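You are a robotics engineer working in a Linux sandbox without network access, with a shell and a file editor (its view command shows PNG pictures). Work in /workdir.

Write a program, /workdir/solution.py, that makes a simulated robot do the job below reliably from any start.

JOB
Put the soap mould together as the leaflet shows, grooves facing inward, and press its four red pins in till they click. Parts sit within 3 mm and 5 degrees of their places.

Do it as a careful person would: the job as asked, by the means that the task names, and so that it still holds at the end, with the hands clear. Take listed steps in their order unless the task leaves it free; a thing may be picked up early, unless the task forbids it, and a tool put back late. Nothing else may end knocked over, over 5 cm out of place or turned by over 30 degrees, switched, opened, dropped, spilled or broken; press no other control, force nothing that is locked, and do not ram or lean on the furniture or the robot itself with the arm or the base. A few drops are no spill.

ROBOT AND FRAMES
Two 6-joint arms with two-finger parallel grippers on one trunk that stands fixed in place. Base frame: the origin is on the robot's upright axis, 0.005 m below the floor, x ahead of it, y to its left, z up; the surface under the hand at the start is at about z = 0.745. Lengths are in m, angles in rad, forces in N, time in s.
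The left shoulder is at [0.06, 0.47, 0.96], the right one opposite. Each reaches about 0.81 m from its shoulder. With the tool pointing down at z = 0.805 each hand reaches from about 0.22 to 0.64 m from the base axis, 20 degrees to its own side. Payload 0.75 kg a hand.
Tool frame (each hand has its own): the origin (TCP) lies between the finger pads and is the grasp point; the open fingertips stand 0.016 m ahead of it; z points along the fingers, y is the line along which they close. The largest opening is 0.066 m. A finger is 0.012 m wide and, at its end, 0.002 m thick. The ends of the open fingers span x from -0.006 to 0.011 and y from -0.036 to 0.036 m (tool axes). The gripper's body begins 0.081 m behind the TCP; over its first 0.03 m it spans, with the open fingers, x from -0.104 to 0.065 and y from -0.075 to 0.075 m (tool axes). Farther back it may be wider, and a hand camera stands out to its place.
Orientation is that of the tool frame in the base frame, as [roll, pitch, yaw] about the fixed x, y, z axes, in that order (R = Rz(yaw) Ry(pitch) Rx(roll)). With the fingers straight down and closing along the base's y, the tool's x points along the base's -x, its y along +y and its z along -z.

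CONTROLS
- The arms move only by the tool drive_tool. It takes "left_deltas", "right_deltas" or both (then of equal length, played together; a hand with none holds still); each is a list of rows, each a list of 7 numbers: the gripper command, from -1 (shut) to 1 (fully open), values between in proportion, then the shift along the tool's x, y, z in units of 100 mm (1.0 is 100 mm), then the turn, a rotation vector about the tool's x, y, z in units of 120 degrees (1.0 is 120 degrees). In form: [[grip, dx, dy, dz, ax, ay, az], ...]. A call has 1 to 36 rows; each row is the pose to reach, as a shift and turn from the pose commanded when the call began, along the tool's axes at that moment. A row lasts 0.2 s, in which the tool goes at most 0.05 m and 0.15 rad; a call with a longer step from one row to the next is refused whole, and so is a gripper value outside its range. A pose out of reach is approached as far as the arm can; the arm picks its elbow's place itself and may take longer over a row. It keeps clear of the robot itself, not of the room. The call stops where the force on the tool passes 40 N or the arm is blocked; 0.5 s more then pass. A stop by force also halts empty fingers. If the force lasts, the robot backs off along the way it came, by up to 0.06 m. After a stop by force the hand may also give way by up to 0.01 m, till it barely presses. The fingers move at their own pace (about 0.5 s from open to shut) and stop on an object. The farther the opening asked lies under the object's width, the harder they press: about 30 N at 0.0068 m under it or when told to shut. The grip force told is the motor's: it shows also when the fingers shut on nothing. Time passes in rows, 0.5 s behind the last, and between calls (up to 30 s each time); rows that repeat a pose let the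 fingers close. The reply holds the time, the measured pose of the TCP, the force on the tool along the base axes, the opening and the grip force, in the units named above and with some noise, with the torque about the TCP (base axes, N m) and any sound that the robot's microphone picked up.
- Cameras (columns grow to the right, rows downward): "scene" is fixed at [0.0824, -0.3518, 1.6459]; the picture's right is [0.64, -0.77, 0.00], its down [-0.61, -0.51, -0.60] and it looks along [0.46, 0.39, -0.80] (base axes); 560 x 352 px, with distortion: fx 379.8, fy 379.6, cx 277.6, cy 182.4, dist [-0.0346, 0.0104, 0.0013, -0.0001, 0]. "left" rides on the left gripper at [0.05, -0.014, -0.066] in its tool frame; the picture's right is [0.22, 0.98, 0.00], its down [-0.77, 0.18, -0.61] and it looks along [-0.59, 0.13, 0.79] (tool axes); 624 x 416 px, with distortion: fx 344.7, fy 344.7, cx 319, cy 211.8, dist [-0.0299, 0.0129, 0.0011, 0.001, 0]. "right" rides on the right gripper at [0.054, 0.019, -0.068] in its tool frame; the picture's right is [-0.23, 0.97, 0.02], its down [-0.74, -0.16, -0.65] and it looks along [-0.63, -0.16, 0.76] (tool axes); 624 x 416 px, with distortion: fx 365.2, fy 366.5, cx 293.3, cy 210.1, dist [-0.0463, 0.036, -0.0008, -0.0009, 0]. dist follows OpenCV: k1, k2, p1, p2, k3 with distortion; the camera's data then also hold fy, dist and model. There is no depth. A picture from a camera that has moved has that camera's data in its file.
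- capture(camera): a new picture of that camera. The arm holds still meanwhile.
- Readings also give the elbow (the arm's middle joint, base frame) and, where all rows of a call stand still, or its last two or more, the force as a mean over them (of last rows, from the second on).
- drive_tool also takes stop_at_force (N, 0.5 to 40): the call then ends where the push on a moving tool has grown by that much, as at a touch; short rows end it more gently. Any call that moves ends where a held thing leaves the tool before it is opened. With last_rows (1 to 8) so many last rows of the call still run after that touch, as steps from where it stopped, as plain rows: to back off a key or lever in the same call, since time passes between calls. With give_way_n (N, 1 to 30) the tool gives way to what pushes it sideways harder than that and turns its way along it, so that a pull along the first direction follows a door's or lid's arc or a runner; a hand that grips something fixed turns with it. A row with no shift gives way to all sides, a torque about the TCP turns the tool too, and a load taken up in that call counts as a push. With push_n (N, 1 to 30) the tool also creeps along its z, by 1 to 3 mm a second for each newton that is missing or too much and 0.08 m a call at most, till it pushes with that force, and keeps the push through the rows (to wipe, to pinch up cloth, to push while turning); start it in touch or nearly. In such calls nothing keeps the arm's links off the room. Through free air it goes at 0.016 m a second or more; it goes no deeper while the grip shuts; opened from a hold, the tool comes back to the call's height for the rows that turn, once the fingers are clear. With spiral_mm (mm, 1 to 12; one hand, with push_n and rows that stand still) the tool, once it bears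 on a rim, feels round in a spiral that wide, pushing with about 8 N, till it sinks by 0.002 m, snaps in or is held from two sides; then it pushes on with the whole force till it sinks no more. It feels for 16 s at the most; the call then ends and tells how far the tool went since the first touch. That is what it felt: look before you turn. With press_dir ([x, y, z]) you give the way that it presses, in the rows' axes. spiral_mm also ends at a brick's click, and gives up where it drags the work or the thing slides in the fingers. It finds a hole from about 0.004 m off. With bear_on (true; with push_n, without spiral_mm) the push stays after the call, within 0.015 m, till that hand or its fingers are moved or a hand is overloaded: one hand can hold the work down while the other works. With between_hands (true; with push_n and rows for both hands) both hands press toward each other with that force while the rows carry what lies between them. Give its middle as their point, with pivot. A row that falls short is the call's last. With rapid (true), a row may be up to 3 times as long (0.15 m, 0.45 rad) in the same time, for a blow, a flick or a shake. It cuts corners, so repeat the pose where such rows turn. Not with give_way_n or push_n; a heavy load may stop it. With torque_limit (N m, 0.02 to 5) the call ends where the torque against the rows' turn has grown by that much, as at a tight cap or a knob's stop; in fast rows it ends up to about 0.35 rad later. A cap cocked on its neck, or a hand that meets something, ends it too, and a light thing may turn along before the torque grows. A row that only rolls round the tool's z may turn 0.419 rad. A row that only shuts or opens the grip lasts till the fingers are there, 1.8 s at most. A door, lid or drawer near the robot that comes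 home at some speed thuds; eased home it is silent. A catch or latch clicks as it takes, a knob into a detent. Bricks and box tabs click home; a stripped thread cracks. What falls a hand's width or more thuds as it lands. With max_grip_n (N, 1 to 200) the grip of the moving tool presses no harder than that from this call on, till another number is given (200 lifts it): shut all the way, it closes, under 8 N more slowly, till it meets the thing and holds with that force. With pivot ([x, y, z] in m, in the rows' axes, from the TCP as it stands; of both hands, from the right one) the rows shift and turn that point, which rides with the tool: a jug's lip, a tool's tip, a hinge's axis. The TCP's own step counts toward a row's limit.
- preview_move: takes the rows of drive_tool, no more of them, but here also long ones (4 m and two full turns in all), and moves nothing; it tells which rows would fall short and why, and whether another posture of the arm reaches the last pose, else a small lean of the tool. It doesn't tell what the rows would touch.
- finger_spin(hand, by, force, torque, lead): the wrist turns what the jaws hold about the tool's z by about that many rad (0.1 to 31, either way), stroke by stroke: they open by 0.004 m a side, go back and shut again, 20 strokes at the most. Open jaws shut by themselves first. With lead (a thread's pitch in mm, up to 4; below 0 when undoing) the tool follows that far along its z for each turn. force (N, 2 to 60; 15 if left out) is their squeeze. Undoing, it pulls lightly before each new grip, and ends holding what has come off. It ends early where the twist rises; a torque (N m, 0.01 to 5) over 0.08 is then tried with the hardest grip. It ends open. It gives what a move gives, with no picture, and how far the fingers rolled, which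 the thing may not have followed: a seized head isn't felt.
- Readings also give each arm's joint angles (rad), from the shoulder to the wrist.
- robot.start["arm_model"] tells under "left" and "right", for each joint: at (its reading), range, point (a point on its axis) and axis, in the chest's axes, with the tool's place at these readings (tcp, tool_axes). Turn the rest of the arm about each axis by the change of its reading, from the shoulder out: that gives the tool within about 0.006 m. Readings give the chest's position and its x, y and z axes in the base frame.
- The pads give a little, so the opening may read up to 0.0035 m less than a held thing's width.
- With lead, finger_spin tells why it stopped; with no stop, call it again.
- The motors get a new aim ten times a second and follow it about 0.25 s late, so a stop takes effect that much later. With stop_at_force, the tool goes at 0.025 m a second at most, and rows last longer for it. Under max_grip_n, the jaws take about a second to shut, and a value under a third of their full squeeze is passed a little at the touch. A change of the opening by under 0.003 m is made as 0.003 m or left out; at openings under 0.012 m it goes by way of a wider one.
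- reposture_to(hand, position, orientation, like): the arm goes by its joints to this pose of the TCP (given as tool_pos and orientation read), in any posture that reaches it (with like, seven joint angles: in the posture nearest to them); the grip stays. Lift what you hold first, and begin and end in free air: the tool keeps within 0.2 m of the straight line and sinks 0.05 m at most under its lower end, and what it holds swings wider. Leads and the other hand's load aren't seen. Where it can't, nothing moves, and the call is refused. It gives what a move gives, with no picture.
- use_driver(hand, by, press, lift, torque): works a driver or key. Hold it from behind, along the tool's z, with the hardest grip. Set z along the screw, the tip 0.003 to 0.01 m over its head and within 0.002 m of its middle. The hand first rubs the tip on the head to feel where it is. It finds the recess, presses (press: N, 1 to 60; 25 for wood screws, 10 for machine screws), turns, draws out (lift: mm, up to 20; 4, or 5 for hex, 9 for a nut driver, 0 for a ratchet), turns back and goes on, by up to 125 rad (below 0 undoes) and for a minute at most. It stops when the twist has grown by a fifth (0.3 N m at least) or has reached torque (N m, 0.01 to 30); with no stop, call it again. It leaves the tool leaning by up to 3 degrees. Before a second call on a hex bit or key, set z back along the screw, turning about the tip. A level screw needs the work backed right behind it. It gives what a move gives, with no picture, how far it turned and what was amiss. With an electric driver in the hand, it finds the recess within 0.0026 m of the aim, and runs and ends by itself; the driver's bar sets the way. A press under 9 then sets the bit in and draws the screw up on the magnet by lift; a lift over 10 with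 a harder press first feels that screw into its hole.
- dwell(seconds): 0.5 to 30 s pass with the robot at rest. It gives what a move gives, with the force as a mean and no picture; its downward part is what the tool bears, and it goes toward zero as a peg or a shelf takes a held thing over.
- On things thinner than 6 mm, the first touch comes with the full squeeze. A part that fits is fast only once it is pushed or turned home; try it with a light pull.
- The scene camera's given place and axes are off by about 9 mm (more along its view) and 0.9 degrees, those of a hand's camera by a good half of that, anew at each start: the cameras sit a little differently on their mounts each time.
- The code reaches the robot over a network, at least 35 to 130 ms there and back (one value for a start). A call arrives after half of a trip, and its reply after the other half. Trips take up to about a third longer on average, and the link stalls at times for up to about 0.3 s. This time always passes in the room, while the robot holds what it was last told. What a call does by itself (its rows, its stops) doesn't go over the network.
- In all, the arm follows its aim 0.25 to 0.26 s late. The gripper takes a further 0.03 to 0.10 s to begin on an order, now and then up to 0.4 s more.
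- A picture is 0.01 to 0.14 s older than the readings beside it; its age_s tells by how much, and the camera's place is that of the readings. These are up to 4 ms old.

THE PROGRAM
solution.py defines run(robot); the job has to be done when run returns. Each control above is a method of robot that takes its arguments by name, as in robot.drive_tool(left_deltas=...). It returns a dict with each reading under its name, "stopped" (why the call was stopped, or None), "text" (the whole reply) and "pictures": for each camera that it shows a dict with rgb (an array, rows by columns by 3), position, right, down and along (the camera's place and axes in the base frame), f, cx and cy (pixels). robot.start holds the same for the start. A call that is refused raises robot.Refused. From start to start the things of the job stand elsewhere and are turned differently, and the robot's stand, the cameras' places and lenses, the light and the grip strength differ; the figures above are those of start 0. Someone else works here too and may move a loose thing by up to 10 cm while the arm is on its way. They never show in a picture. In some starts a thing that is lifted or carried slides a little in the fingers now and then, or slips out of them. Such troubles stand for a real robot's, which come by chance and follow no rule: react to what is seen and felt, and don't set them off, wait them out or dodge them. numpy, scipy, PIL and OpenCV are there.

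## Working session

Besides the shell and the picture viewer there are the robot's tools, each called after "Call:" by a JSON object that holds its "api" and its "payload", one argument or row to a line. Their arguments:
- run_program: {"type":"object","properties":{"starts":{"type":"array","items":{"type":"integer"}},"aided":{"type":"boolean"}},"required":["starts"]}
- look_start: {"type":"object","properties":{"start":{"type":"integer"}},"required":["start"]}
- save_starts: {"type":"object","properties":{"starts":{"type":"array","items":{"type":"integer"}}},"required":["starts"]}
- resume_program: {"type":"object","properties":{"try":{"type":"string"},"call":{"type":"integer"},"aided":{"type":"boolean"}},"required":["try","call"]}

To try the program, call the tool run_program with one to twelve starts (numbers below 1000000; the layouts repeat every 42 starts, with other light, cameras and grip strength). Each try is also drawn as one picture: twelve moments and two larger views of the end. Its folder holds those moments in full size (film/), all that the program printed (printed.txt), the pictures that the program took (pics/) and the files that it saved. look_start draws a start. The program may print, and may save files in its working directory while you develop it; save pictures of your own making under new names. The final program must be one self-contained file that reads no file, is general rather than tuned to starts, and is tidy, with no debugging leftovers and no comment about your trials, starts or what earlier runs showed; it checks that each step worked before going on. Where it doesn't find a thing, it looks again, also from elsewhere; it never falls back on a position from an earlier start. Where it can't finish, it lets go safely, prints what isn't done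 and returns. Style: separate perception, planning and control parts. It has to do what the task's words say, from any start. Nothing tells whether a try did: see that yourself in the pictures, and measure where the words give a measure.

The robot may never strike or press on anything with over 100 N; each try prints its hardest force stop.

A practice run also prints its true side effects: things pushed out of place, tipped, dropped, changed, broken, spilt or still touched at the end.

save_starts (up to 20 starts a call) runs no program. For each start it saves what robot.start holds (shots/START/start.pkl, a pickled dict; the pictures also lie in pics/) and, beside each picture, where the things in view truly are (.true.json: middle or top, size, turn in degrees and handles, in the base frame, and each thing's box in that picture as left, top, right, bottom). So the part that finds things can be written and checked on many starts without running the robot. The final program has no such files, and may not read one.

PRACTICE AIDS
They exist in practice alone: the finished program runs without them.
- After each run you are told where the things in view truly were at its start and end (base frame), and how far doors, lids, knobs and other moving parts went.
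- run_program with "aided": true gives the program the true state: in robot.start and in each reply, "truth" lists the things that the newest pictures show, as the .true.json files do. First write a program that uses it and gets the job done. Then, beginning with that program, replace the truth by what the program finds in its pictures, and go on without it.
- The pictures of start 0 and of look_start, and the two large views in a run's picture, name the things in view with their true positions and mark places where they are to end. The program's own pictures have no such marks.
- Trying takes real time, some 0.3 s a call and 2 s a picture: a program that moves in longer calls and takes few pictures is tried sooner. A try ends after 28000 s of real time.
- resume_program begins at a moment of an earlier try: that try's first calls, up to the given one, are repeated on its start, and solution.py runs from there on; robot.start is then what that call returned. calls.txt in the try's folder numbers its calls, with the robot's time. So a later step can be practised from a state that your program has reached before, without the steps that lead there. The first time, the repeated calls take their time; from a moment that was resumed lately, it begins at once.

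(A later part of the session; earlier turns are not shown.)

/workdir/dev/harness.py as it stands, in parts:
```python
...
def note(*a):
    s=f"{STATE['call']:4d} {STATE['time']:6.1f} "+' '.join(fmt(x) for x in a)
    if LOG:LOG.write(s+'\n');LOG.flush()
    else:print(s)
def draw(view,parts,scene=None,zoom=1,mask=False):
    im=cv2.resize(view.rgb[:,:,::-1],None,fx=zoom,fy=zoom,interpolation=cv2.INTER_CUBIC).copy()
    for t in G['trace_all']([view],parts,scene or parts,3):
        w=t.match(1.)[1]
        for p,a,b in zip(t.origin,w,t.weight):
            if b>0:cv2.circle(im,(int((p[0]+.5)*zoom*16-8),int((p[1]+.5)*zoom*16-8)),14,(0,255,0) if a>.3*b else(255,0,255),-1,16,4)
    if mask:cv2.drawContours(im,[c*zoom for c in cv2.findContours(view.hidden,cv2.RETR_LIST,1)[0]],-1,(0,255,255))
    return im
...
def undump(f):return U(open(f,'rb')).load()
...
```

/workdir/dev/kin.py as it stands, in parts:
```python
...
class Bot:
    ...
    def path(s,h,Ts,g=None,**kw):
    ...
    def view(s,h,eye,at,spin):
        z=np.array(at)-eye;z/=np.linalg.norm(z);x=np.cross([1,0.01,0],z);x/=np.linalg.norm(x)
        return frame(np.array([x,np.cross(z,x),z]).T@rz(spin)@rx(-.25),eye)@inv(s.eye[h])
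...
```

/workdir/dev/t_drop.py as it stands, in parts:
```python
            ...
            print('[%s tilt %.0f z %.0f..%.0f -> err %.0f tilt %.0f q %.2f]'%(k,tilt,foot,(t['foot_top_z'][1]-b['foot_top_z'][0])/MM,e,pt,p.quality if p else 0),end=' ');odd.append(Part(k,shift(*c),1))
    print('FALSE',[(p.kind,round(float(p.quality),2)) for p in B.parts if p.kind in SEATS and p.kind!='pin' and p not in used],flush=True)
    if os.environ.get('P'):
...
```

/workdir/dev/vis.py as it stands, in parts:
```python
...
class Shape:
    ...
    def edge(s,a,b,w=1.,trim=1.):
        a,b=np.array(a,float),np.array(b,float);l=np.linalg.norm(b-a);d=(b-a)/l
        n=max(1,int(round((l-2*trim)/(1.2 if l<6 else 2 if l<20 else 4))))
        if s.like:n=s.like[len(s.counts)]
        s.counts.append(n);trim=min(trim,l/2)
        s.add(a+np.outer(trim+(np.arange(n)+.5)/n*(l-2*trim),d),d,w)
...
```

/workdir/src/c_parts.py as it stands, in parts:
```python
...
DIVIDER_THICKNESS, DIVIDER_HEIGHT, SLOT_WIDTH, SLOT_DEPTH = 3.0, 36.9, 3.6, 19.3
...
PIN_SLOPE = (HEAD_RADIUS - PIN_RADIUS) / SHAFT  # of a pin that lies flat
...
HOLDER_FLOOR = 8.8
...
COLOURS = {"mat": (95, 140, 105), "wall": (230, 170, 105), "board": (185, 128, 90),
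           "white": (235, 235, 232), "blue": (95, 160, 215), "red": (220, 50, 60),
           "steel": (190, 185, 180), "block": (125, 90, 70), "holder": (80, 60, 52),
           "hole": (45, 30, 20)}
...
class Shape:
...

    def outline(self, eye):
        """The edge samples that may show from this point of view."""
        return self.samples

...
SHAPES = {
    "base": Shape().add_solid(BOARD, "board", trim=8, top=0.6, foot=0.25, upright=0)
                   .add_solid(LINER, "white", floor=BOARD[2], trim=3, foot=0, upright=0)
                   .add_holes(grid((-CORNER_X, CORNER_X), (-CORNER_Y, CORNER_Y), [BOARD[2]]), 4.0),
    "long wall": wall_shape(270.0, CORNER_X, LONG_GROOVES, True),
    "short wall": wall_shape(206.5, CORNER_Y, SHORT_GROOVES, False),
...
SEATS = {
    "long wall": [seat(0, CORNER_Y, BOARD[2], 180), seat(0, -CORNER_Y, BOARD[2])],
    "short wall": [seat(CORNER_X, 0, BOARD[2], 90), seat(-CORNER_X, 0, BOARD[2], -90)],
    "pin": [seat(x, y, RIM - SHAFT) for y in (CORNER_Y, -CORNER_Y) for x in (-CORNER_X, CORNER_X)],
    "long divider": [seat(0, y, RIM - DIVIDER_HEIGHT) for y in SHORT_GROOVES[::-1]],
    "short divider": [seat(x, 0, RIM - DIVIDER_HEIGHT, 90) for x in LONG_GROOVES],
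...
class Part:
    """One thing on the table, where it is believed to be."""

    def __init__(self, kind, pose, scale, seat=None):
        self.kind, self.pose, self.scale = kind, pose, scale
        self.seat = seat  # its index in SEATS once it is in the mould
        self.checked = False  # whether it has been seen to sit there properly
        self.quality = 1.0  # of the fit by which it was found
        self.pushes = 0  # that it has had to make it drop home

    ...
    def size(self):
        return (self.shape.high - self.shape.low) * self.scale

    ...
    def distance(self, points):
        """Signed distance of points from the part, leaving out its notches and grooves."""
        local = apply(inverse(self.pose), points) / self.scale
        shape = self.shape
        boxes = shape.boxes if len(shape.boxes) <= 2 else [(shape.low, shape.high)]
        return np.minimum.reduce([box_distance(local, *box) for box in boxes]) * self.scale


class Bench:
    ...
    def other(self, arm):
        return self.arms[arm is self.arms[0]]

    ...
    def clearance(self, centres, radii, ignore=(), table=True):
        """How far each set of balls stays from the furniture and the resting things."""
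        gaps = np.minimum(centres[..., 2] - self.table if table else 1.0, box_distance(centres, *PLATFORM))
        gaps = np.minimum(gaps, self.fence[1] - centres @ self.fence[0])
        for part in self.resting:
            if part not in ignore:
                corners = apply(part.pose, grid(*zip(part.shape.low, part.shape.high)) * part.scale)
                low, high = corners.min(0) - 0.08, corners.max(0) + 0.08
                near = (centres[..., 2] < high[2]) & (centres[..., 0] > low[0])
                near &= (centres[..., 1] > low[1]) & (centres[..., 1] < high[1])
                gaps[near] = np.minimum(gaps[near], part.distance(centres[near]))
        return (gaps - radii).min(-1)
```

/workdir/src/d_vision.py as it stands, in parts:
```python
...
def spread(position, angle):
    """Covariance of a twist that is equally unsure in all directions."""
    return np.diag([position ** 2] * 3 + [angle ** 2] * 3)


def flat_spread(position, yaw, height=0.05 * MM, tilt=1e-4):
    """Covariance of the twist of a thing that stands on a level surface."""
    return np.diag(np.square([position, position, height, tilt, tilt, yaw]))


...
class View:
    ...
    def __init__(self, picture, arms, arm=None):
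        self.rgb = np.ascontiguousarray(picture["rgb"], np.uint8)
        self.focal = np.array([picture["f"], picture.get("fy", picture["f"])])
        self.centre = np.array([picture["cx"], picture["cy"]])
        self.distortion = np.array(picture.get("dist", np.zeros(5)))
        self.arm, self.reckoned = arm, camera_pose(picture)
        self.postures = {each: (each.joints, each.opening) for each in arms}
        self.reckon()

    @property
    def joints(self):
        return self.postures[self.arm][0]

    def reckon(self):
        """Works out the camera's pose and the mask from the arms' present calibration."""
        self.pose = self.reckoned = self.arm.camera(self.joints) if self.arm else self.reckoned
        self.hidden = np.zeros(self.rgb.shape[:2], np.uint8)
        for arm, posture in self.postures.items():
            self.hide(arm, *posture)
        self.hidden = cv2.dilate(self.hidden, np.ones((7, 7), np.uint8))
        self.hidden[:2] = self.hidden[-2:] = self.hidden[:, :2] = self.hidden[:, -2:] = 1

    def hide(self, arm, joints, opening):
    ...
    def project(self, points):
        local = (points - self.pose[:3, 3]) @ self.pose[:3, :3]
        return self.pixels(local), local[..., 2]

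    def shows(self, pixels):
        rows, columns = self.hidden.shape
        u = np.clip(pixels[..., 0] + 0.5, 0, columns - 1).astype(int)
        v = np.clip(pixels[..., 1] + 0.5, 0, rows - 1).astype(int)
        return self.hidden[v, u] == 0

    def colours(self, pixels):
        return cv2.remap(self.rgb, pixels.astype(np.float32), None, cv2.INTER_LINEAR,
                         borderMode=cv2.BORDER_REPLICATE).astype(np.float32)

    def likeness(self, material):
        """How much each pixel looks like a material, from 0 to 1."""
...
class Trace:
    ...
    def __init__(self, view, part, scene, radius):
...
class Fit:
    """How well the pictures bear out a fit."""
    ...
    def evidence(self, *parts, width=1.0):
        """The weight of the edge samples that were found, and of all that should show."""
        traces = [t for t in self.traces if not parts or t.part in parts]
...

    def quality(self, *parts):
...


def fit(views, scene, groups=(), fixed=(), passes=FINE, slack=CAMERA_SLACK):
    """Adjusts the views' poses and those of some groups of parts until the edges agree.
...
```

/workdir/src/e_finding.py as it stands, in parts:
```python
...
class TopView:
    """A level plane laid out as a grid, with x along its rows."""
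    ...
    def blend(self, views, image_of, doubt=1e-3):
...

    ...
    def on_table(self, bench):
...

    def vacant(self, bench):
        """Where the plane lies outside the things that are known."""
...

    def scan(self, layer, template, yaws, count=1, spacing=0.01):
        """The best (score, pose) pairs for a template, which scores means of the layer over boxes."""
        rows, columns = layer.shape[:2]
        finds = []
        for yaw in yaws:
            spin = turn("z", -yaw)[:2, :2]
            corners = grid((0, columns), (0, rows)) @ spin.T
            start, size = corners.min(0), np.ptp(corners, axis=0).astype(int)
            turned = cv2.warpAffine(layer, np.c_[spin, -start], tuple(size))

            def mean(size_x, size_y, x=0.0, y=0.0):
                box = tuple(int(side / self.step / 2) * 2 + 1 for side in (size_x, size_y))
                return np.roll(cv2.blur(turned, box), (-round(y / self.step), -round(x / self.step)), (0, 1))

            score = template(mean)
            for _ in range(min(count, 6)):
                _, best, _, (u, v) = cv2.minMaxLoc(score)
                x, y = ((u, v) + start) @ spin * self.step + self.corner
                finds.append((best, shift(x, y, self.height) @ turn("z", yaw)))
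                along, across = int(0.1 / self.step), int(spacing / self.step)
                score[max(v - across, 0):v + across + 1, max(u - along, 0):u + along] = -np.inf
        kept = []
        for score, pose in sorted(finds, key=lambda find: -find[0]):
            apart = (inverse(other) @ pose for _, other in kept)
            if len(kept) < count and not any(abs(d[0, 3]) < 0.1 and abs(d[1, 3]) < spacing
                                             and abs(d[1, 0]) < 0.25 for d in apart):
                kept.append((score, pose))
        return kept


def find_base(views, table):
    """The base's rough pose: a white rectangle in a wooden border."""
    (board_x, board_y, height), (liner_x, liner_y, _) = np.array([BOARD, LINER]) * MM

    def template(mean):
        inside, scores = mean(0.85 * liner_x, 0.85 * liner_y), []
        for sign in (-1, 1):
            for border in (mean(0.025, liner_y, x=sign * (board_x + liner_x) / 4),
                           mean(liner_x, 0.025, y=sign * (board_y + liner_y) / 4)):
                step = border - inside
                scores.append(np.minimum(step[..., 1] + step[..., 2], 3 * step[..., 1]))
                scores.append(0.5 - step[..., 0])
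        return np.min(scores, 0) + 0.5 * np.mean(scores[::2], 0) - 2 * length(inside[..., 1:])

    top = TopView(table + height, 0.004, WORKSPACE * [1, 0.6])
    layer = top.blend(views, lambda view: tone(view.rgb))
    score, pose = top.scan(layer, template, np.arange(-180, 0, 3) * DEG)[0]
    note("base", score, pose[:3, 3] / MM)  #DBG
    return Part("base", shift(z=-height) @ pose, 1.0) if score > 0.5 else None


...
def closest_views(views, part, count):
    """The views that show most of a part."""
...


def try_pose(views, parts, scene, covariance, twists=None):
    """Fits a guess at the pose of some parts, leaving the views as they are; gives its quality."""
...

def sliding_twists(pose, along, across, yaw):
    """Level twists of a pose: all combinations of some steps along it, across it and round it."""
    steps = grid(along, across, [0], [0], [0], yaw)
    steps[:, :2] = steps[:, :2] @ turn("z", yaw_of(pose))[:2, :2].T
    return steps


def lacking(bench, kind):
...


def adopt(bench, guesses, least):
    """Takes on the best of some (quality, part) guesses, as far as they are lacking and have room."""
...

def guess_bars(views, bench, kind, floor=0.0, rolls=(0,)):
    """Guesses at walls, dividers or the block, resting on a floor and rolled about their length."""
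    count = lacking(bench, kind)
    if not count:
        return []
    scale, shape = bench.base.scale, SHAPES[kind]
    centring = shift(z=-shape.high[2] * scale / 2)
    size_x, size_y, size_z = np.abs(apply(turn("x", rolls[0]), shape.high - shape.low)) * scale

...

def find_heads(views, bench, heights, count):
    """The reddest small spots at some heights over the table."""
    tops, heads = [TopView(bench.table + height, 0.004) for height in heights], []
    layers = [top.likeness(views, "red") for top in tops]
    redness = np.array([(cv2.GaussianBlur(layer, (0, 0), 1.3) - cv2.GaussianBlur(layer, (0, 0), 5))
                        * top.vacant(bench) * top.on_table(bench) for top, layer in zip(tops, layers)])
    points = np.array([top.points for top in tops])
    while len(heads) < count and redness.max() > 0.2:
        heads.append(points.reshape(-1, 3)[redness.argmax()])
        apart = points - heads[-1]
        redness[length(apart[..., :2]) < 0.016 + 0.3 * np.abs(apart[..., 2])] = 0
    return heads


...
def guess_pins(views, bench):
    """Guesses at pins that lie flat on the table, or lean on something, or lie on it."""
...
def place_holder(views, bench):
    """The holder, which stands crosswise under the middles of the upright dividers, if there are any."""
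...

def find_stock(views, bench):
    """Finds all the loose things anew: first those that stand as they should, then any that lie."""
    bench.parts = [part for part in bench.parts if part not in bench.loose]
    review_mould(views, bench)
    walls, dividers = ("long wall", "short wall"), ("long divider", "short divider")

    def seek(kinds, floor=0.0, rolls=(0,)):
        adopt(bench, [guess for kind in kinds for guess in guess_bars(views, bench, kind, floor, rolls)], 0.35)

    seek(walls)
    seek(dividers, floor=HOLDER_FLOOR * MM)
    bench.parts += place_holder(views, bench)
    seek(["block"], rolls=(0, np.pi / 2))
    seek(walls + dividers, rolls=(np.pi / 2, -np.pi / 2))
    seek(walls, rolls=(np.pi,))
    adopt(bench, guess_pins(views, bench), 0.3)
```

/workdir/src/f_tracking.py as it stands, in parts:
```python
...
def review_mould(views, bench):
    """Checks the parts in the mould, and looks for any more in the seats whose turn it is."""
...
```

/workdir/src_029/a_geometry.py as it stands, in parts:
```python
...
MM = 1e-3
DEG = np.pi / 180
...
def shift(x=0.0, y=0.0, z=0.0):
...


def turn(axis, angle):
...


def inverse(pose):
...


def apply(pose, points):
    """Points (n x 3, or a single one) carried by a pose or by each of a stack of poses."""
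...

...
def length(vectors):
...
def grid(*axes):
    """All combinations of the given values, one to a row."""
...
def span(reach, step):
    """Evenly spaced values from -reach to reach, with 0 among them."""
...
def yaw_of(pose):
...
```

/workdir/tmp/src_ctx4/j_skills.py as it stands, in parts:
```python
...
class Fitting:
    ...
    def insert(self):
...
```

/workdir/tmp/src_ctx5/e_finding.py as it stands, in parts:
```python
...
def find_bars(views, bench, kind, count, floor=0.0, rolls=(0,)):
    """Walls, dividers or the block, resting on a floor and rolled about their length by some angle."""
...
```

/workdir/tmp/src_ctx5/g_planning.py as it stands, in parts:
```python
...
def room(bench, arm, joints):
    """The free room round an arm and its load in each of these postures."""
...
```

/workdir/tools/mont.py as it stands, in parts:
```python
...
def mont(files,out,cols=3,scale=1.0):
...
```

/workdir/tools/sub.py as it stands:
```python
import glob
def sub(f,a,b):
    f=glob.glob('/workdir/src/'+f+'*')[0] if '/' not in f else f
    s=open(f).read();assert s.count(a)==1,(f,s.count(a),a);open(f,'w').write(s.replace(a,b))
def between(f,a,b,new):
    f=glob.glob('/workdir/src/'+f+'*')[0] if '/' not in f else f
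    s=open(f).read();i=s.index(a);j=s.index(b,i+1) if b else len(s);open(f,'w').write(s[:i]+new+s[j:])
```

View /workdir/tmp/a.png

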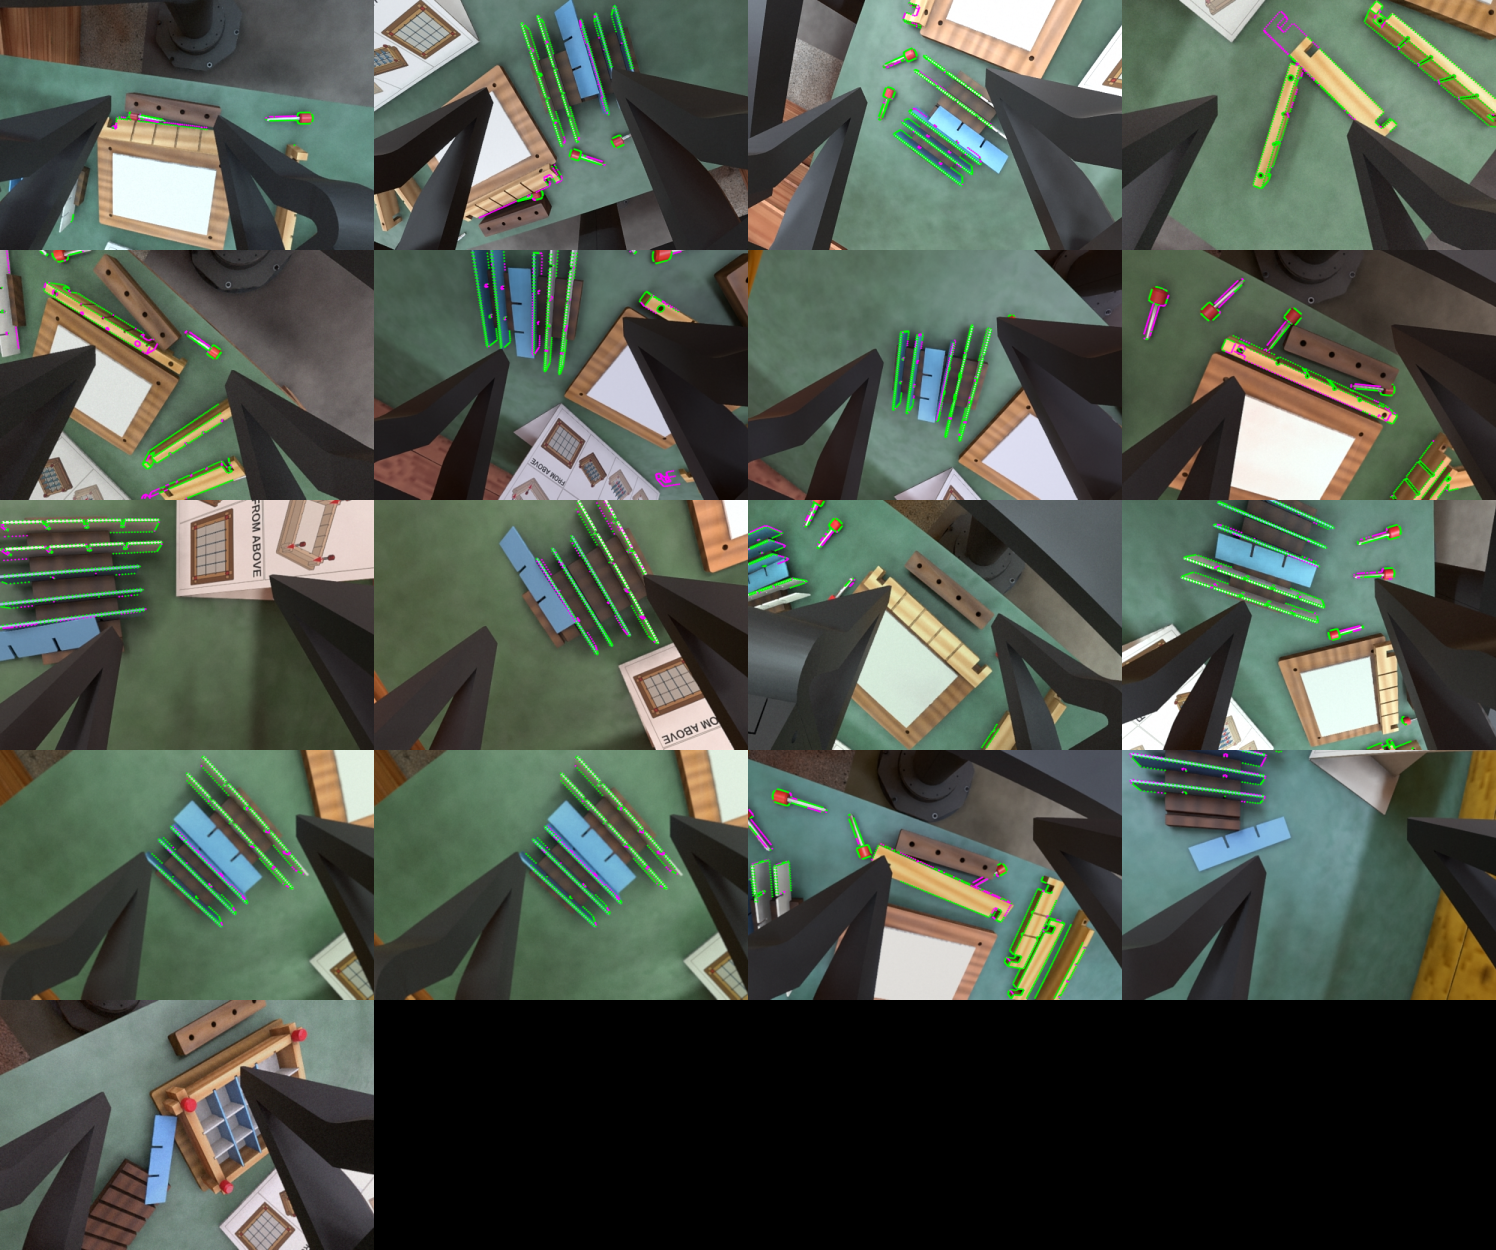

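```bash
cd /workdir && cat src/f_*.py
```

```text
# ==================================================================================================
# Perception: keeping track of the loose parts, the mould and the hands' loads
# ==================================================================================================

FAINT, POOR, GOOD = 0.24, 0.3, 0.45  # qualities of a fit


def hold_basis(tool, part):
    """Turns twists about the fingertips, along the tool's axes, into twists of a held part."""
    axes, lever = tool[:3, :3], part.pose[:3, 3] - apply(tool, [0, 0, 0.01])
    return np.block([[axes, np.cross(axes.T, lever).T], [np.zeros((3, 3)), axes]])


def hold_spread(tool, part, looseness=1.0):
    """How unsure a held part's pose is: mostly along the pads, and a little by the arm's readings."""
    basis = hold_basis(tool, part) * looseness * [0.003, 0.0005, 0.003, 0.02, 0.06, 0.012]
    return basis @ basis.T + spread(0.3 * MM, 0.0015)


def pad_twists(tool, part, along, deep, pitch):
    """Twists of a part between the pads: all combinations of some steps along x and z and round y."""
    return grid(along, [0], deep, [0], pitch, [0]) @ hold_basis(tool, part).T


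def slide_along(views, bench, part, covariance):
    """Moves a bar to where it fits best along its length, which its long edges alone don't tell."""
    pose, finds = part.pose, []
    twists = np.outer(span(0.009, 0.001), np.r_[pose[:3, 0], 0, 0, 0])
    for slide in span(0.045, 0.015):
        part.pose = pose @ shift(slide)
        finds.append((try_pose(views, [part], bench.parts, covariance, twists) - abs(slide), part.pose))
    part.pose = max(finds, key=lambda find: find[0])[1]
    note("  slide", np.array([q for q, _ in finds]) * 100, length(part.pose[:3, 3] - pose[:3, 3]) / MM)  #DBG


def find_load(views, bench, arm, carried=False):
    """Searches for how the load lies between the fingers, first where it was, then ever more widely."""
    part, tool = arm.load, arm.tool()

    def attempt(x, z, pitch):
        part.pose = tool @ shift(x, 0, z + 0.01) @ turn("y", pitch) @ shift(z=-0.01) @ arm.hold
        twists = pad_twists(tool, part, span(0.007, 0.001), span(0.007, 0.001), span(0.09, 0.01))
        return try_pose(views, [part], bench.parts, hold_spread(tool, part), twists), part.pose

    quality, pose = try_pose(views, [part], bench.parts, hold_spread(tool, part)), part.pose
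    first = quality  #DBG
    slips = grid(span(0.024 * carried, 0.012), span(0.012 * carried, 0.012), span(0.48, 0.16))
    for slip in slips[np.argsort(length(slips * [1, 1, 0.06]))]:
        if quality > GOOD and slip[:2 if part.kind == "pin" else 3].any():  # a pin's head fits at any slant
            continue
        found = attempt(*slip)
        if found[0] > (max(quality, POOR) + 0.06 if slip.any() else quality + 0.04):
            quality, pose = found
    note(" load", first, quality, offset(inverse(tool) @ pose @ inverse(arm.hold), np.eye(4)) * 1e3, arm.opening / MM)  #DBG
    if quality > POOR:
        part.pose = pose
        if carried and part.kind != "pin":
            slide_along(views, bench, part, hold_spread(tool, part))
        arm.hold = inverse(tool) @ part.pose
    part.pose = tool @ arm.hold
    return quality > POOR


def follow(views, bench, parts, reach=0.008):
    """Looks for some resting parts near where they were; leaves them there if the fit is poor."""
    before = parts[0].pose
    twists = sliding_twists(before, span(reach, reach / 6), span(reach, reach / 8), span(6 * reach, reach))
    quality = try_pose(views, parts, bench.parts, part_spread(parts[0]), twists)
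    note("  follow", parts[0].kind, len(parts), quality, offset(parts[0].pose, before) * 1e3)  #DBG
    if quality < POOR:
        move_together(parts, before)
    return quality > POOR


def belied(views, bench, parts):
    """Whether some parts should show well in the views, but don't."""
    found, expected = Fit(trace_all(views, parts, bench.parts, 4), None).evidence(width=2.0)
    return expected > 40 and found < POOR * expected


def track_part(views, bench, part):
    """Fits a loose part and its neighbours anew; tells whether it is still about where it was."""
    others, before = [other for other in bench.loose if other is not part], part.middle
    for holder in others:
        if holder.kind == "holder" and part.gap_to(holder) < -0.002:
            follow(views, bench, [part] + [other for other in others if other.gap_to(holder) < -0.002])
    for other in others:
        if part.gap_to(other) < 0.04:
            follow(views, bench, [other], 0.003)
    found = follow(views, bench, [part])
    if found and part.kind != "pin":
        slide_along(views, bench, part, part_spread(part))
    keep("part", views, part, bench.parts)  #DBG
    return found and length(part.middle - before) < 0.02


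def find_seated(views, bench, part, least=FAINT):
    """Tells whether a part is at its seat, and finds how it lies there: maybe some way up, or askew."""
    if part.kind == "pin":
        ways = shift(z=np.arange(0, 0.05, 0.008))
    else:
        first, second = grid(*[[0] + [height * MM for height, _ in GATES[part.kind]]] * 2).T
        ways = shift(z=(first + second) / 2) @ turn("y", (first - second) / part.size[0])
    twists = grid(span(0.003, 0.001), span(0.003, 0.001), span(0.004, 0.001), [0], [0], [0])
    views, before, finds = closest_views(views, part, 4) or views, part.pose, []
    covariance = flat_spread(1 * MM, 0.01, 2 * MM, 0.015)
    for part.pose in (before, *bench.seat_pose(part.kind, part.seat) @ ways):
        finds.append((try_pose(views, [part], bench.parts, covariance, twists) - 0.04 * bool(finds), part.pose))
    quality, part.pose = max(finds, key=lambda find: find[0])
    note("  seated", part.kind, part.seat, np.array([q for q, _ in finds]) * 100)  #DBG
    if quality < least * (0.55 if part.kind == "long divider" else 1):  # white on white
        part.pose = before
        return False
    fit(views, bench.parts, [([part], covariance)], [other for other in bench.mould if other is not part])
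    return True


def review_mould(views, bench):
    """Checks the parts in the mould, and looks for any more in the seats whose turn it is."""
    for part in bench.mould[:0:-1]:
        if find_seated(views, bench, part):
            bench.judge(part)
        elif not part.checked or bench.is_free(part) and belied(views, bench, [part]):
            bench.parts.remove(part)
    for kind, index in bench.open_seats:
        part = Part(kind, bench.seat_pose(kind, index), bench.base.scale, index)
        vacant = all((other.kind, other.seat) != (kind, index) for other in bench.parts)
        if vacant and (kind, index) in bench.due_seats and find_seated(views, bench, part, POOR):
            doubles = [other for other in bench.parts if other.kind == kind and part.gap_to(other) < 0]
            if all(other in bench.loose for other in doubles):
                bench.parts = [other for other in bench.parts if other not in doubles] + [part]
                bench.judge(part)


def find_mould(views, bench):
    """Finds the mould anew, wherever it may have been moved; tells whether that worked."""
    mould, rough, finds = bench.mould, find_base(views, bench.table), []
    for pose in [bench.base.pose] + ([rough.pose] if rough else []):
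        move_together(mould, pose)
        twists = sliding_twists(pose, span(0.016, 0.002), span(0.016, 0.002), span(0.07, 0.01))
        finds.append((try_pose(views, mould, bench.parts, flat_spread(0.004, 0.02), twists), bench.base.pose))
    quality, pose = max(finds, key=lambda find: find[0])
    move_together(mould, pose)
    note("mould", quality, pose[:3, 3] / MM, yaw_of(pose) / DEG)  #DBG
    return quality > POOR


def catch_up(views, bench, wall):
    """Follows an unpinned wall if it fits clearly better a little way off; gives how unsure its pose is."""
    before, slide = wall.pose, np.r_[wall.pose[:3, 0], 0, 0, 0] * MM
    play = flat_spread(0.3 * MM, 0.003) + np.outer(slide, slide)
    twists = sliding_twists(before, span(0.004, 0.001), span(0.003, 0.0005), span(0.024, 0.004))
    staying, wall.pose = try_pose(views, [wall], bench.parts, play), before
    if try_pose(views, [wall], bench.parts, play, twists) < staying + 0.07:
        wall.pose = before
    if belied(views, bench, [wall]):
        follow(views, bench, [wall])
    return play


def track_mould(views, bench, arm=None):
    """Fits the mould as a whole, then part by part together with an arm's load."""
    mould, pinned = bench.mould, sum(part.kind == "pin" and part.checked for part in bench.mould) > 1
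    before = bench.base.pose  #DBG
    for part in mould[1:]:
        if pinned and part.checked:
            part.pose = bench.seat_pose(part.kind, part.seat)
    if belied(views, bench, mould) and not follow(views, bench, mould):
        raise Setback("the mould is not where it was")
    fit(views, bench.parts, [(mould, flat_spread(0.4 * MM, 0.002))])
    groups = [([arm.load], hold_spread(arm.tool(), arm.load, 0.3))] if arm else []
    for part in mould[1:]:
        if not part.checked:
            groups.append(([part], spread(0.001, 0.01)))
        elif pinned or part.kind == "pin":
            groups.append(([part], flat_spread(0.15 * MM, 0.0015)))
        else:
            groups.append(([part], catch_up(views, bench, part)))
    fit(views, bench.parts, groups, [bench.base])
    note("  mould", offset(bench.base.pose, before)[[0, 1, 5]] * 1e3, *[bench.misses(p)[:2, :2] / MM for p in mould if "wall" in p.kind])  #DBG
    if arm:
        arm.hold = inverse(arm.tool()) @ arm.load.pose
```

```bash
cd /workdir && export OPENBLAS_NUM_THREADS=1 && cat > tmp/e.py <<'E'
exec(open('tools/sub.py').read())
between('e_','def guess_bars(','def find_heads(','''def bar_template(size_x, size_y):
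    def template(mean):
        flanks = [mean(size_x, 0.004, y=sign * (size_y / 2 + 0.004)) for sign in (-1, 1)]
        ends = [mean(0.016, size_y, x=sign * (size_x / 2 + 0.012)) for sign in (-1, 1)]
        return mean(size_x, 0.8 * size_y) - 0.4 * sum(flanks) - 0.1 * sum(ends)

    return template


def guess_bars(views, bench, kind, floor=0.0, rolls=(0,)):
    """Guesses at walls, dividers or the block, resting on a floor and rolled about their length."""
    scale, shape = bench.base.scale, SHAPES[kind]
    centring = shift(z=-shape.high[2] * scale / 2)
    size_x, size_y, size_z = np.abs(apply(turn("x", rolls[0]), shape.high - shape.low)) * scale
    flips, rolls = grid((0, np.pi) if "wall" in kind else [0], rolls).T
    attitudes = shift(z=-size_z / 2) @ turn("z", flips) @ turn("x", rolls) @ centring
    top, guesses = TopView(bench.table + floor + size_z, 0.002), []
    layer = top.likeness(views, shape.material) * top.vacant(bench)
    layer *= bench.base.distance(top.points - [0, 0, size_z - 0.004]) > 0.003
    layer[~top.on_table(bench)] = 0.5  # so that the table's border doesn't pass for a bar
    yaws = np.arange(0, 180, 1.5) * DEG
    for score, pose in top.scan(layer, bar_template(size_x, size_y), yaws, lacking(bench, kind) + 6):
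        near = closest_views(views, Part(kind, pose @ attitudes[0], scale), 5)
        twists = sliding_twists(pose, span(0.016, 0.002), span(0.003, 0.001), span(1.2 * DEG, 0.4 * DEG))
        for slide in (0, -0.03, 0.03) if score > 0.15 and near else ():
            parts = [Part(kind, each, scale) for each in pose @ shift(slide) @ attitudes]
            qualities = [try_pose(near, [part], bench.parts, part_spread(part), twists) for part in parts]
            guesses += zip(qualities, parts)
            if max(qualities) > 0.6:
                break
    return guesses


def guess_attitudes(views, bench, kind, middle):
    """(quality, bar) pairs for a bar that lies about a level pose, sloping a little and rolled anyhow."""
    scale = bench.base.scale
    centring = shift(z=-SHAPES[kind].high[2] * scale / 2)
    near = closest_views(views, Part(kind, middle @ centring, scale), 5)
    steps = grid(span(0.016, 0.008), span(0.012, 0.003), span(0.012, 0.004), [0], span(0.2, 0.05), span(0.05, 0.025))
    twists = (steps.reshape(-1, 3) @ middle[:3, :3].T).reshape(-1, 6)

    def attempt(pose, twists):
        part = Part(kind, pose @ centring, scale, askew=True)
        try_pose(near, [part], bench.parts, part_spread(part), twists)
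        slides = np.outer(span(0.018, 0.0015), np.r_[part.pose[:3, 0], 0, 0, 0])
        return try_pose(near, [part], bench.parts, part_spread(part), slides) - 0.05, part

    rough = [attempt(middle @ turn("x", roll), twists) for roll in np.arange(0, 180, 20) * DEG if near]
    halves = inverse(centring) @ turn("z", [0, 0, np.pi, np.pi]) @ turn("x", [0, np.pi, 0, np.pi])
    best = sorted(rough, key=lambda guess: guess[0])[-2:]
    return [attempt(pose, None) for _, part in best for pose in part.pose @ halves]


def guess_fallen(views, bench, kind):
    """Guesses at a wall or divider that lies on other things or leans on them."""
    shape, spots, guesses = SHAPES[kind], [], []
    alike = [part for part in bench.resting if part.shape.material == shape.material]
    images = {view: view.likeness(shape.material) ** 2 * (1 - 0.6 * view.cover(alike)) for view in views}
    for height in np.arange(0.003, 0.07, 0.008):
        top = TopView(bench.table + height, 0.003)
        layer = top.blend(views, images.get, 0.3) * top.vacant(bench) * top.on_table(bench)
        for width in (0.01, 0.036):
            spots += top.scan(layer, bar_template(2 * shape.high[0], width), np.arange(0, 180, 3) * DEG, 4)
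    for _, middle in distinct(spots, 8, 0.02):
        guesses += guess_attitudes(views, bench, kind, middle)
    return guesses


def part_spread(part):
    """How unsure the pose of a part is that has just been found, or was left alone for a while."""
    if part.kind == "pin":
        lying = abs(part.pose[2, 2] - PIN_SLOPE) < 0.02
        return flat_spread(0.004, 0.15, 0.3 * MM if lying else 1 * MM, 0.004 if lying else 0.05)
    if part.askew:
        return spread(0.003, 0.08)
    lean = np.r_[0, 0, 0, part.pose[:3, 0]] * 0.05 * ("divider" in part.kind)  # in its slot
    return flat_spread(0.003, 0.02, 0.3 * MM, 0.01 if "divider" in part.kind else 0.002) + np.outer(lean, lean)


''')
between('e_','        kept = []\n','def find_base(','''        return distinct(finds, count, spacing)


def distinct(finds, count, spacing):
    """The best of some (score, pose) pairs, leaving out those that lie along a better one."""
    kept = []
    for score, pose in sorted(finds, key=lambda find: -find[0]):
        apart = (np.abs(inverse(other) @ pose) for _, other in kept)
        if len(kept) < count and not any(d[0, 3] < 0.1 and d[1, 3] < spacing and d[1, 0] < 0.25 for d in apart):
            kept.append((score, pose))
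    return kept


''')
between('e_','def find_stock(',None,'''def find_bars(views, bench, kinds, floor):
    """Finds the bars of some kinds: those that stand on a floor, and if any are in doubt, those that fell."""
    known, guesses = list(bench.parts), []
    searches = (lambda kind: guess_bars(views, bench, kind, floor),
                lambda kind: guess_bars(views, bench, kind, rolls=(np.pi / 2, -np.pi / 2)),
                lambda kind: guess_fallen(views, bench, kind) if lacking(bench, kind) else [])
    for search in searches:
        if any(lacking(bench, kind) for kind in kinds):
            guesses += [guess for kind in kinds for guess in search(kind)]
            bench.parts = list(known)
            adopt(bench, guesses, 0.5)
    adopt(bench, guesses, 0.35)


def find_stock(views, bench):
    """Finds all the loose things anew."""
    bench.parts = [part for part in bench.parts if part not in bench.loose]
    review_mould(views, bench)
    find_bars(views, bench, ("long wall", "short wall"), 0)
    find_bars(views, bench, ("long divider", "short divider"), HOLDER_FLOOR * MM)
    bench.parts += place_holder(views, bench)
    adopt(bench, guess_bars(views, bench, "block", rolls=(0, np.pi / 2)), 0.3)
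    adopt(bench, guess_pins(views, bench), 0.3)
''')
sub('c_','''    def outline(self, eye):
        """The edge samples that may''','''    @property
    def material(self):
        return list(COLOURS)[self.materials[0]]

    def outline(self, eye):
        """The edge samples that may''')
sub('c_','''    def __init__(self, kind, pose, scale, seat=None):
        self.kind, self.pose, self.scale = kind, pose, scale
''','''    def __init__(self, kind, pose, scale, seat=None, askew=False):
        self.kind, self.pose, self.scale = kind, pose, scale
        self.askew = askew  # whether it may be leaning on something
''')
sub('c_','''    @property
    def marks(self):''','''    @property
    def corners(self):
        return apply(self.pose, grid(*zip(self.shape.low, self.shape.high)) * self.scale)

    @property
    def marks(self):''')
sub('c_','''                corners = apply(part.pose, grid(*zip(part.shape.low, part.shape.high)) * part.scale)
                low, high = corners.min(0) - 0.08, corners.max(0) + 0.08
''','''                low, high = part.corners.min(0) - 0.08, part.corners.max(0) + 0.08
''')
sub('d_','''    def colours(self, pixels):''','''    def cover(self, parts):
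        """A mask of where some parts lie in the picture."""
        mask = np.zeros(self.hidden.shape, np.float32)
        for pixels, depth in (self.project(part.corners) for part in parts):
            if depth.min() > 0.02:
                cv2.fillConvexPoly(mask, cv2.convexHull(np.int32(pixels)), 1)
        return mask

    def colours(self, pixels):''')
E
python tmp/e.py; echo "Part.askew=False" >> dev/load.py; cat > tools/td.sh <<'E'
#!/bin/bash
export OPENBLAS_NUM_THREADS=1; cd /workdir
P=tmp/a.png python dev/t_drop.py $(sed -n '1~2p' tmp/drops) > tmp/o1 2>&1 & P=tmp/b.png python dev/t_drop.py $(sed -n '2~2p' tmp/drops) > tmp/o2 2>&1; wait; cat tmp/o1 tmp/o2 | sed 's/_stock.pkl//; s/short divider/sd/g; s/long divider/ld/g; s/short wall/sw/g; s/long wall/lw/g; s/ tilt / t/g; s/ -> err / e/g; s/03._start//'
E
chmod +x tools/td.sh; tools/td.sh
```

```text
Still running in the background as job /tmp/bash_jobs.1000/d8f6dc6a38d5 (pid 15071).
```

```bash
cat /tmp/bash_jobs.1000/d8f6dc6a38d5/std*
```

```text
42/k_0189 18 78s: [sd t60 z 17..38 e43 t3 q 0.43] [sd t9 z 9..46 e3 t3 q 0.43] FALSE [('sd', 0.36)]
43/k_0164 17 84s: [sw t90 z 1..16 e123 t0 q 0.75] [lw t180 z 0..42 e233 t0 q 0.73] [sd t9 z 9..46 e1 t6 q 0.38] [sd t90 z 19..22 e34 t6 q 0.38] FALSE [('sw', 0.64), ('lw', 0.44)]
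46/k_0163 18 63s: [lw t180 z 1..42 e1 t0 q 0.53] [sd t9 z 9..46 e4 t2 q 0.37] [sd t61 z 1..52 e4 t63 q 0.39] FALSE []
50/k_0179 18 80s: [lw t90 z 17..32 e197 t78 q 0.64] [sd t90 z 19..21 e1 t90 q 0.48] FALSE [('lw', 0.64)]
51/k_0165 18 53s: [sd t90 z 18..21 e2 t96 q 0.36] [sd t9 z 8..45 e3 t0 q 0.42] FALSE []
53/k_0164 18 74s: [lw t101 z 0..23 e4 t90 q 0.55] [sd t90 z 0..3 e88 t0 q 0.61] FALSE [('sd', 0.41)]
101/k_1082 17 44s: [sd t91 z 17..23 e1 t91 q 0.42] FALSE []
42/k_0265 17 104s: [sd t60 z 17..38 e44 t1 q 0.41] [sd t9 z 9..46 e4 t1 q 0.41] FALSE []
43/k_0235 17 107s: [ld t60 z 17..37 e1 t58 q 0.77] [ld t9 z 9..46 e3 t1 q 0.51] [sd t9 z 9..46 e1 t11 q 0.36] [sd t90 z 19..22 e33 t11 q 0.36] FALSE []
46/k_0235 18 98s: [lw t180 z 1..42 e1 t0 q 0.50] [ld t0 z 19..56 e29 t0 q 0.72] [sd t9 z 9..46 e5 t2 q 0.47] [sd t61 z 0..52 e4 t64 q 0.38] FALSE [('ld', 0.66)]
50/k_0259 18 127s: [sw t5 z 17..73 e1 t4 q 0.67] [ld t7 z 8..45 e1 t7 q 0.69] [sd t90 z 19..21 e1 t90 q 0.47] FALSE []
51/k_0238 17 80s: [sd t90 z 18..21 e28 t1 q 0.43] [sd t9 z 8..45 e3 t1 q 0.43] FALSE []
53/k_0241 18 76s: [lw t101 z 0..23 e4 t90 q 0.57] [ld t90 z 0..3 e2 t91 q 0.83] [sd t90 z 0..3 e88 t0 q 0.60] FALSE [('sd', 0.42)]
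7/k_0196 17 81s: [pin t84 z -750..-714 e761 t83 q 0.65] FALSE []
```

```bash
cd /workdir && export OPENBLAS_NUM_THREADS=1 && cat > tmp/s.py <<'E'
import sys;sys.path.insert(0,'dev')
from load import *
ims=[]
for f in ('tmp/found_033_start101_k_1082_stock.pkl','tmp/found_032_start50_k_0179_stock.pkl'):
    views,B=undump(f);p=[p for p in B.loose if p.kind=='short divider' and p.askew][0]
    near=closest_views(views,p,5);r=fit(near,B.parts,[([p],part_spread(p))]);print(r.quality(),[np.round(Fit([t],None).evidence()) for t in r.traces])
    for v in near[:3]:
        im=draw(v,[p],B.parts,3);u,w=(v.project(p.middle)[0]*3).astype(int);u=np.clip(u-280,0,im.shape[1]-560);w=np.clip(w-230,0,im.shape[0]-460);ims.append(im[w:w+460,u:u+560])
mont(ims,'tmp/a.png',3,0.85)
E
python tmp/s.py
```

```text
0.46788730495259423 [array([ 63., 136.]), array([ 53., 125.]), array([ 70., 119.]), array([ 52., 104.]), array([ 50., 115.])]
0.6596528566303317 [array([ 92., 126.]), array([110., 158.]), array([ 87., 119.]), array([61., 99.]), array([ 60., 103.])]
```

View /workdir/tmp/a.png

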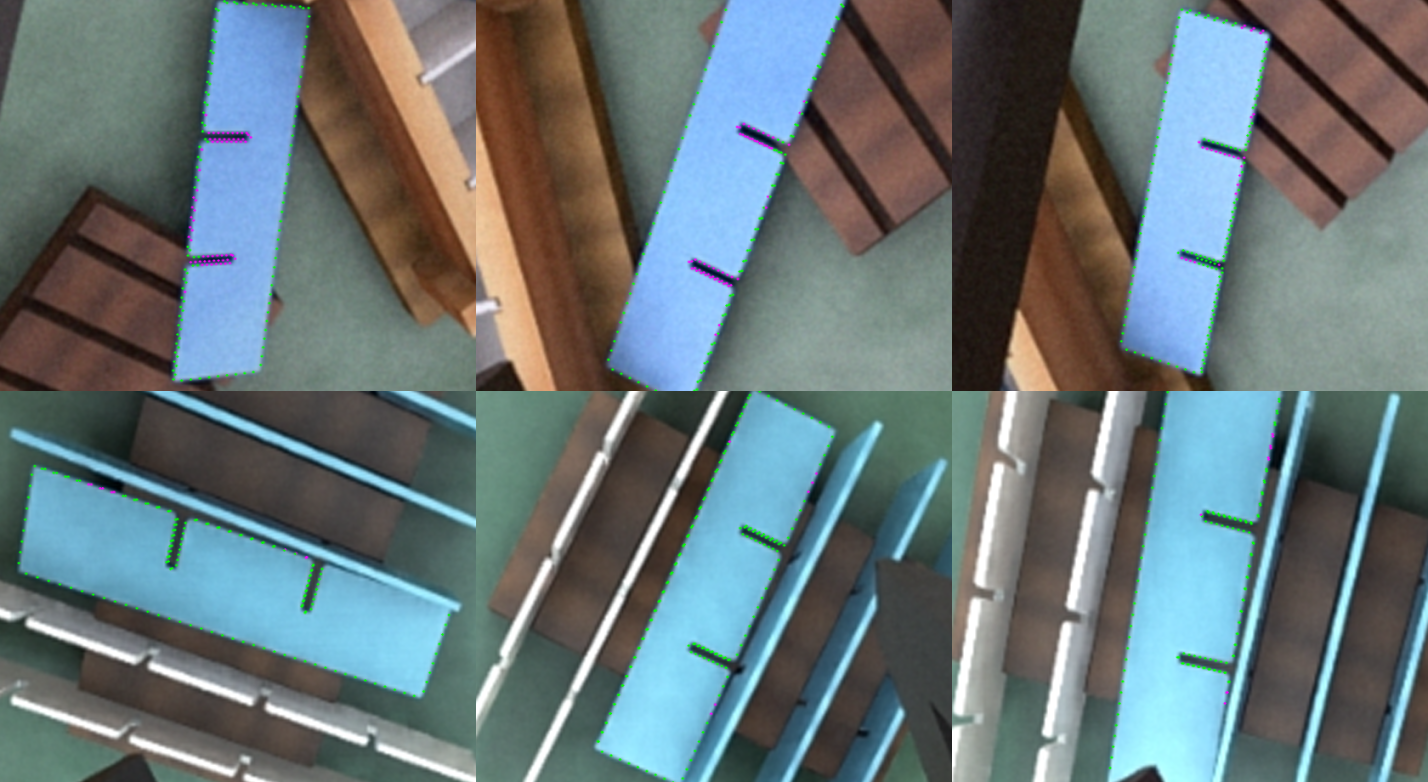

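```bash
cd /workdir && export OPENBLAS_NUM_THREADS=1 && cat > tmp/e.py <<'E'
exec(open('tools/sub.py').read())
between('e_','def sliding_twists(','def bar_template(','''def sliding_twists(pose, along, across, yaw, lean=0.0):
    """All combinations of some steps along a pose, across it, round it and about a divider's top edge."""
    steps = grid(along, across, [0], span(lean, 0.05), [0], yaw)
    steps[:, 1] += steps[:, 3] * DIVIDER_HEIGHT * MM
    return apply(turn("z", yaw_of(pose)), steps.reshape(-1, 3)).reshape(-1, 6)


def slot_lean(part):
    """How far a part may lean because it stands loosely in the holder."""
    return 0.15 * ("divider" in part.kind and part.pose[2, 2] > 0.9)


def lacking(bench, kind):
    return len(SEATS.get(kind, [None])) - sum(part.kind == kind for part in bench.parts)


def adopt(bench, guesses, least):
    """Takes on the best of some (quality, part) guesses, as far as they are lacking and have room."""
    note("guesses", guesses[0][1].kind if guesses else "", np.sort([q for q, _ in guesses])[::-1][:12] * 100)  #DBG
    for quality, part in sorted(guesses, key=lambda guess: -guess[0]):
        solids = [other for other in bench.resting if other.kind not in ("holder", "leaflet")]
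        overlap, part.quality = -0.4 * min(part.size.min(), 0.012), quality
        if quality > least and lacking(bench, part.kind) and min(map(part.gap_to, solids)) > overlap:
            bench.parts.append(part)


''')
sub('e_','''        near = closest_views(views, Part(kind, pose @ attitudes[0], scale), 5)
        twists = sliding_twists(pose, span(0.016, 0.002), span(0.003, 0.001), span(1.2 * DEG, 0.4 * DEG))
''','''        rough = Part(kind, pose @ attitudes[0], scale)
        near = closest_views(views, rough, 5)
        twists = sliding_twists(pose, span(0.016, 0.002), span(0.003, 0.001), span(0.021, 0.007), slot_lean(rough))
''')
sub('e_','''    lean = np.r_[0, 0, 0, part.pose[:3, 0]] * 0.05 * ("divider" in part.kind)  # in its slot
''','''    lean = np.r_[0, 0, 0, part.pose[:3, 0]] * slot_lean(part) / 3
''')
sub('f_','''    twists = sliding_twists(before, span(reach, reach / 6), span(reach, reach / 8), span(6 * reach, reach))
''','''    lean = slot_lean(parts[0]) * (len(parts) == 1)
    twists = sliding_twists(before, span(reach, reach / 6), span(reach, reach / 8), span(6 * reach, reach), lean)
''')
between('e_','def find_bars(','def find_stock(','''def colour_misfit(masks, part):
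    """How badly a bar agrees with where views show its colour: it should do so up to its ends, not beyond."""
    x, _, z = part.size
    inside = apply(part.pose, grid(span(0.45 * x, 0.09 * x), [0], (0.2 * z, 0.5 * z, 0.8 * z)))
    beyond = apply(part.pose, grid((-x / 2 - 0.02, x / 2 + 0.02), [0], [z / 2]))
    alike = shown = 1e-3
    for view in closest_views(list(masks), part, 6):
        pixels = view.project(np.r_[inside, beyond])[0]
        mask = cv2.remap(masks[view], np.float32([pixels]), None, cv2.INTER_NEAREST)[0]
        alike, shown = alike + mask * view.shows(pixels), shown + view.shows(pixels)
    return 0.5 * (1 - alike[:-2].sum() / shown[:-2].sum()) + 0.2 * (alike / (shown + 0.1))[-2:].max() ** 3


def find_bars(views, bench, kinds, floor):
    """Finds the bars of some kinds: those that stand on a floor and, if any are in doubt, those that fell."""
    known, guesses = list(bench.parts), []
    masks = {kind: {view: cv2.dilate(np.uint8(view.likeness(SHAPES[kind].material) > 0.15), np.ones((3, 3)))
                    for view in views} for kind in kinds}
    searches = (lambda kind: guess_bars(views, bench, kind, floor),
                lambda kind: guess_bars(views, bench, kind, rolls=(np.pi / 2, -np.pi / 2)),
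                lambda kind: guess_fallen(views, bench, kind) if lacking(bench, kind) else [])
    for search in searches:
        if any(lacking(bench, kind) for kind in kinds):
            guesses += [(quality + 0.08 - colour_misfit(masks[kind], part), part)
                        for kind in kinds for quality, part in search(kind) if quality > 0.3]
            bench.parts = list(known)
            adopt(bench, guesses, 0.52)
    adopt(bench, guesses, 0.33)


''')
E
python tmp/e.py; sed -i "s/print('FALSE',/print('Q',sorted(int(p.quality*100) for p in B.loose if p.kind in SEATS and p.kind!='pin')[:5],'FALSE',/" dev/t_drop.py; tools/td.sh > tmp/td.out; cat tmp/td.out
```

```text
Still running in the background as job /tmp/bash_jobs.1000/2ad0fc0e011e (pid 15300).
```

```bash
cat /workdir/tmp/td.out
```

```text
42/k_0189 18 75s: [sd t60 z 17..38 e2 t60 q 0.42] [sd t9 z 9..46 e28 t1 q 0.60] Q [35, 41, 60, 61, 65] FALSE [('sd', 0.36)]
43/k_0164 17 63s: [lw t180 z 0..42 e1 t0 q 0.60] [sd t9 z 9..46 e1 t10 q 0.46] [sd t90 z 19..22 e33 t10 q 0.46] Q [46, 60, 61, 63, 64] FALSE []
46/k_0163 18 81s: [lw t180 z 1..42 e1 t0 q 0.60] [sd t9 z 9..46 e8 t6 q 0.48] [sd t61 z 1..52 e4 t63 q 0.47] Q [39, 46, 47, 59, 60] FALSE [('sd', 0.48)]
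50/k_0179 18 82s: [lw t90 z 17..32 e197 t78 q 0.65] [sd t90 z 19..21 e1 t90 q 0.56] Q [55, 57, 59, 61, 64] FALSE [('lw', 0.65)]
51/k_0165 18 51s: [sd t90 z 18..21 e2 t96 q 0.44] [sd t9 z 8..45 e2 t9 q 0.48] Q [43, 47, 60, 62, 63] FALSE []
53/k_0164 18 70s: [lw t101 z 0..23 e4 t90 q 0.60] [sd t90 z 0..3 e2 t90 q 0.45] Q [44, 45, 59, 61, 63] FALSE []
101/k_1082 17 50s: [sd t91 z 17..23 e1 t91 q 0.47] Q [46] FALSE []
42/k_0265 17 93s: [sd t60 z 17..38 e44 t1 q 0.41] [sd t9 z 9..46 e4 t1 q 0.41] Q [40, 54, 63, 63, 66] FALSE []
43/k_0235 17 107s: [ld t60 z 17..37 e1 t61 q 0.78] [ld t9 z 9..46 e3 t1 q 0.49] [sd t9 z 9..46 e1 t11 q 0.48] [sd t90 z 19..22 e33 t11 q 0.48] Q [47, 48, 61, 64, 64] FALSE []
46/k_0235 18 102s: [lw t180 z 1..42 e1 t0 q 0.58] [sd t9 z 9..46 e5 t2 q 0.46] [sd t61 z 0..52 e4 t64 q 0.46] Q [45, 45, 56, 57, 63] FALSE []
50/k_0259 18 105s: [sw t5 z 17..73 e1 t4 q 0.74] [ld t7 z 8..45 e1 t7 q 0.76] [sd t90 z 19..21 e1 t90 q 0.55] Q [55, 55, 60, 60, 61] FALSE []
51/k_0238 18 94s: [ld t0 z 18..55 e39 t0 q 0.66] [sd t90 z 18..21 e1 t90 q 0.40] [sd t9 z 8..45 e2 t9 q 0.49] Q [40, 49, 59, 61, 63] FALSE [('ld', 0.64)]
53/k_0241 18 86s: [lw t101 z 0..23 e4 t90 q 0.64] [ld t90 z 0..3 e2 t90 q 0.91] [sd t90 z 0..3 e2 t90 q 0.49] Q [47, 48, 56, 61, 61] FALSE []
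7/k_0196 17 83s: [pin t84 z -750..-714 e761 t83 q 0.65] Q [44, 49, 51, 56, 61] FALSE []
```

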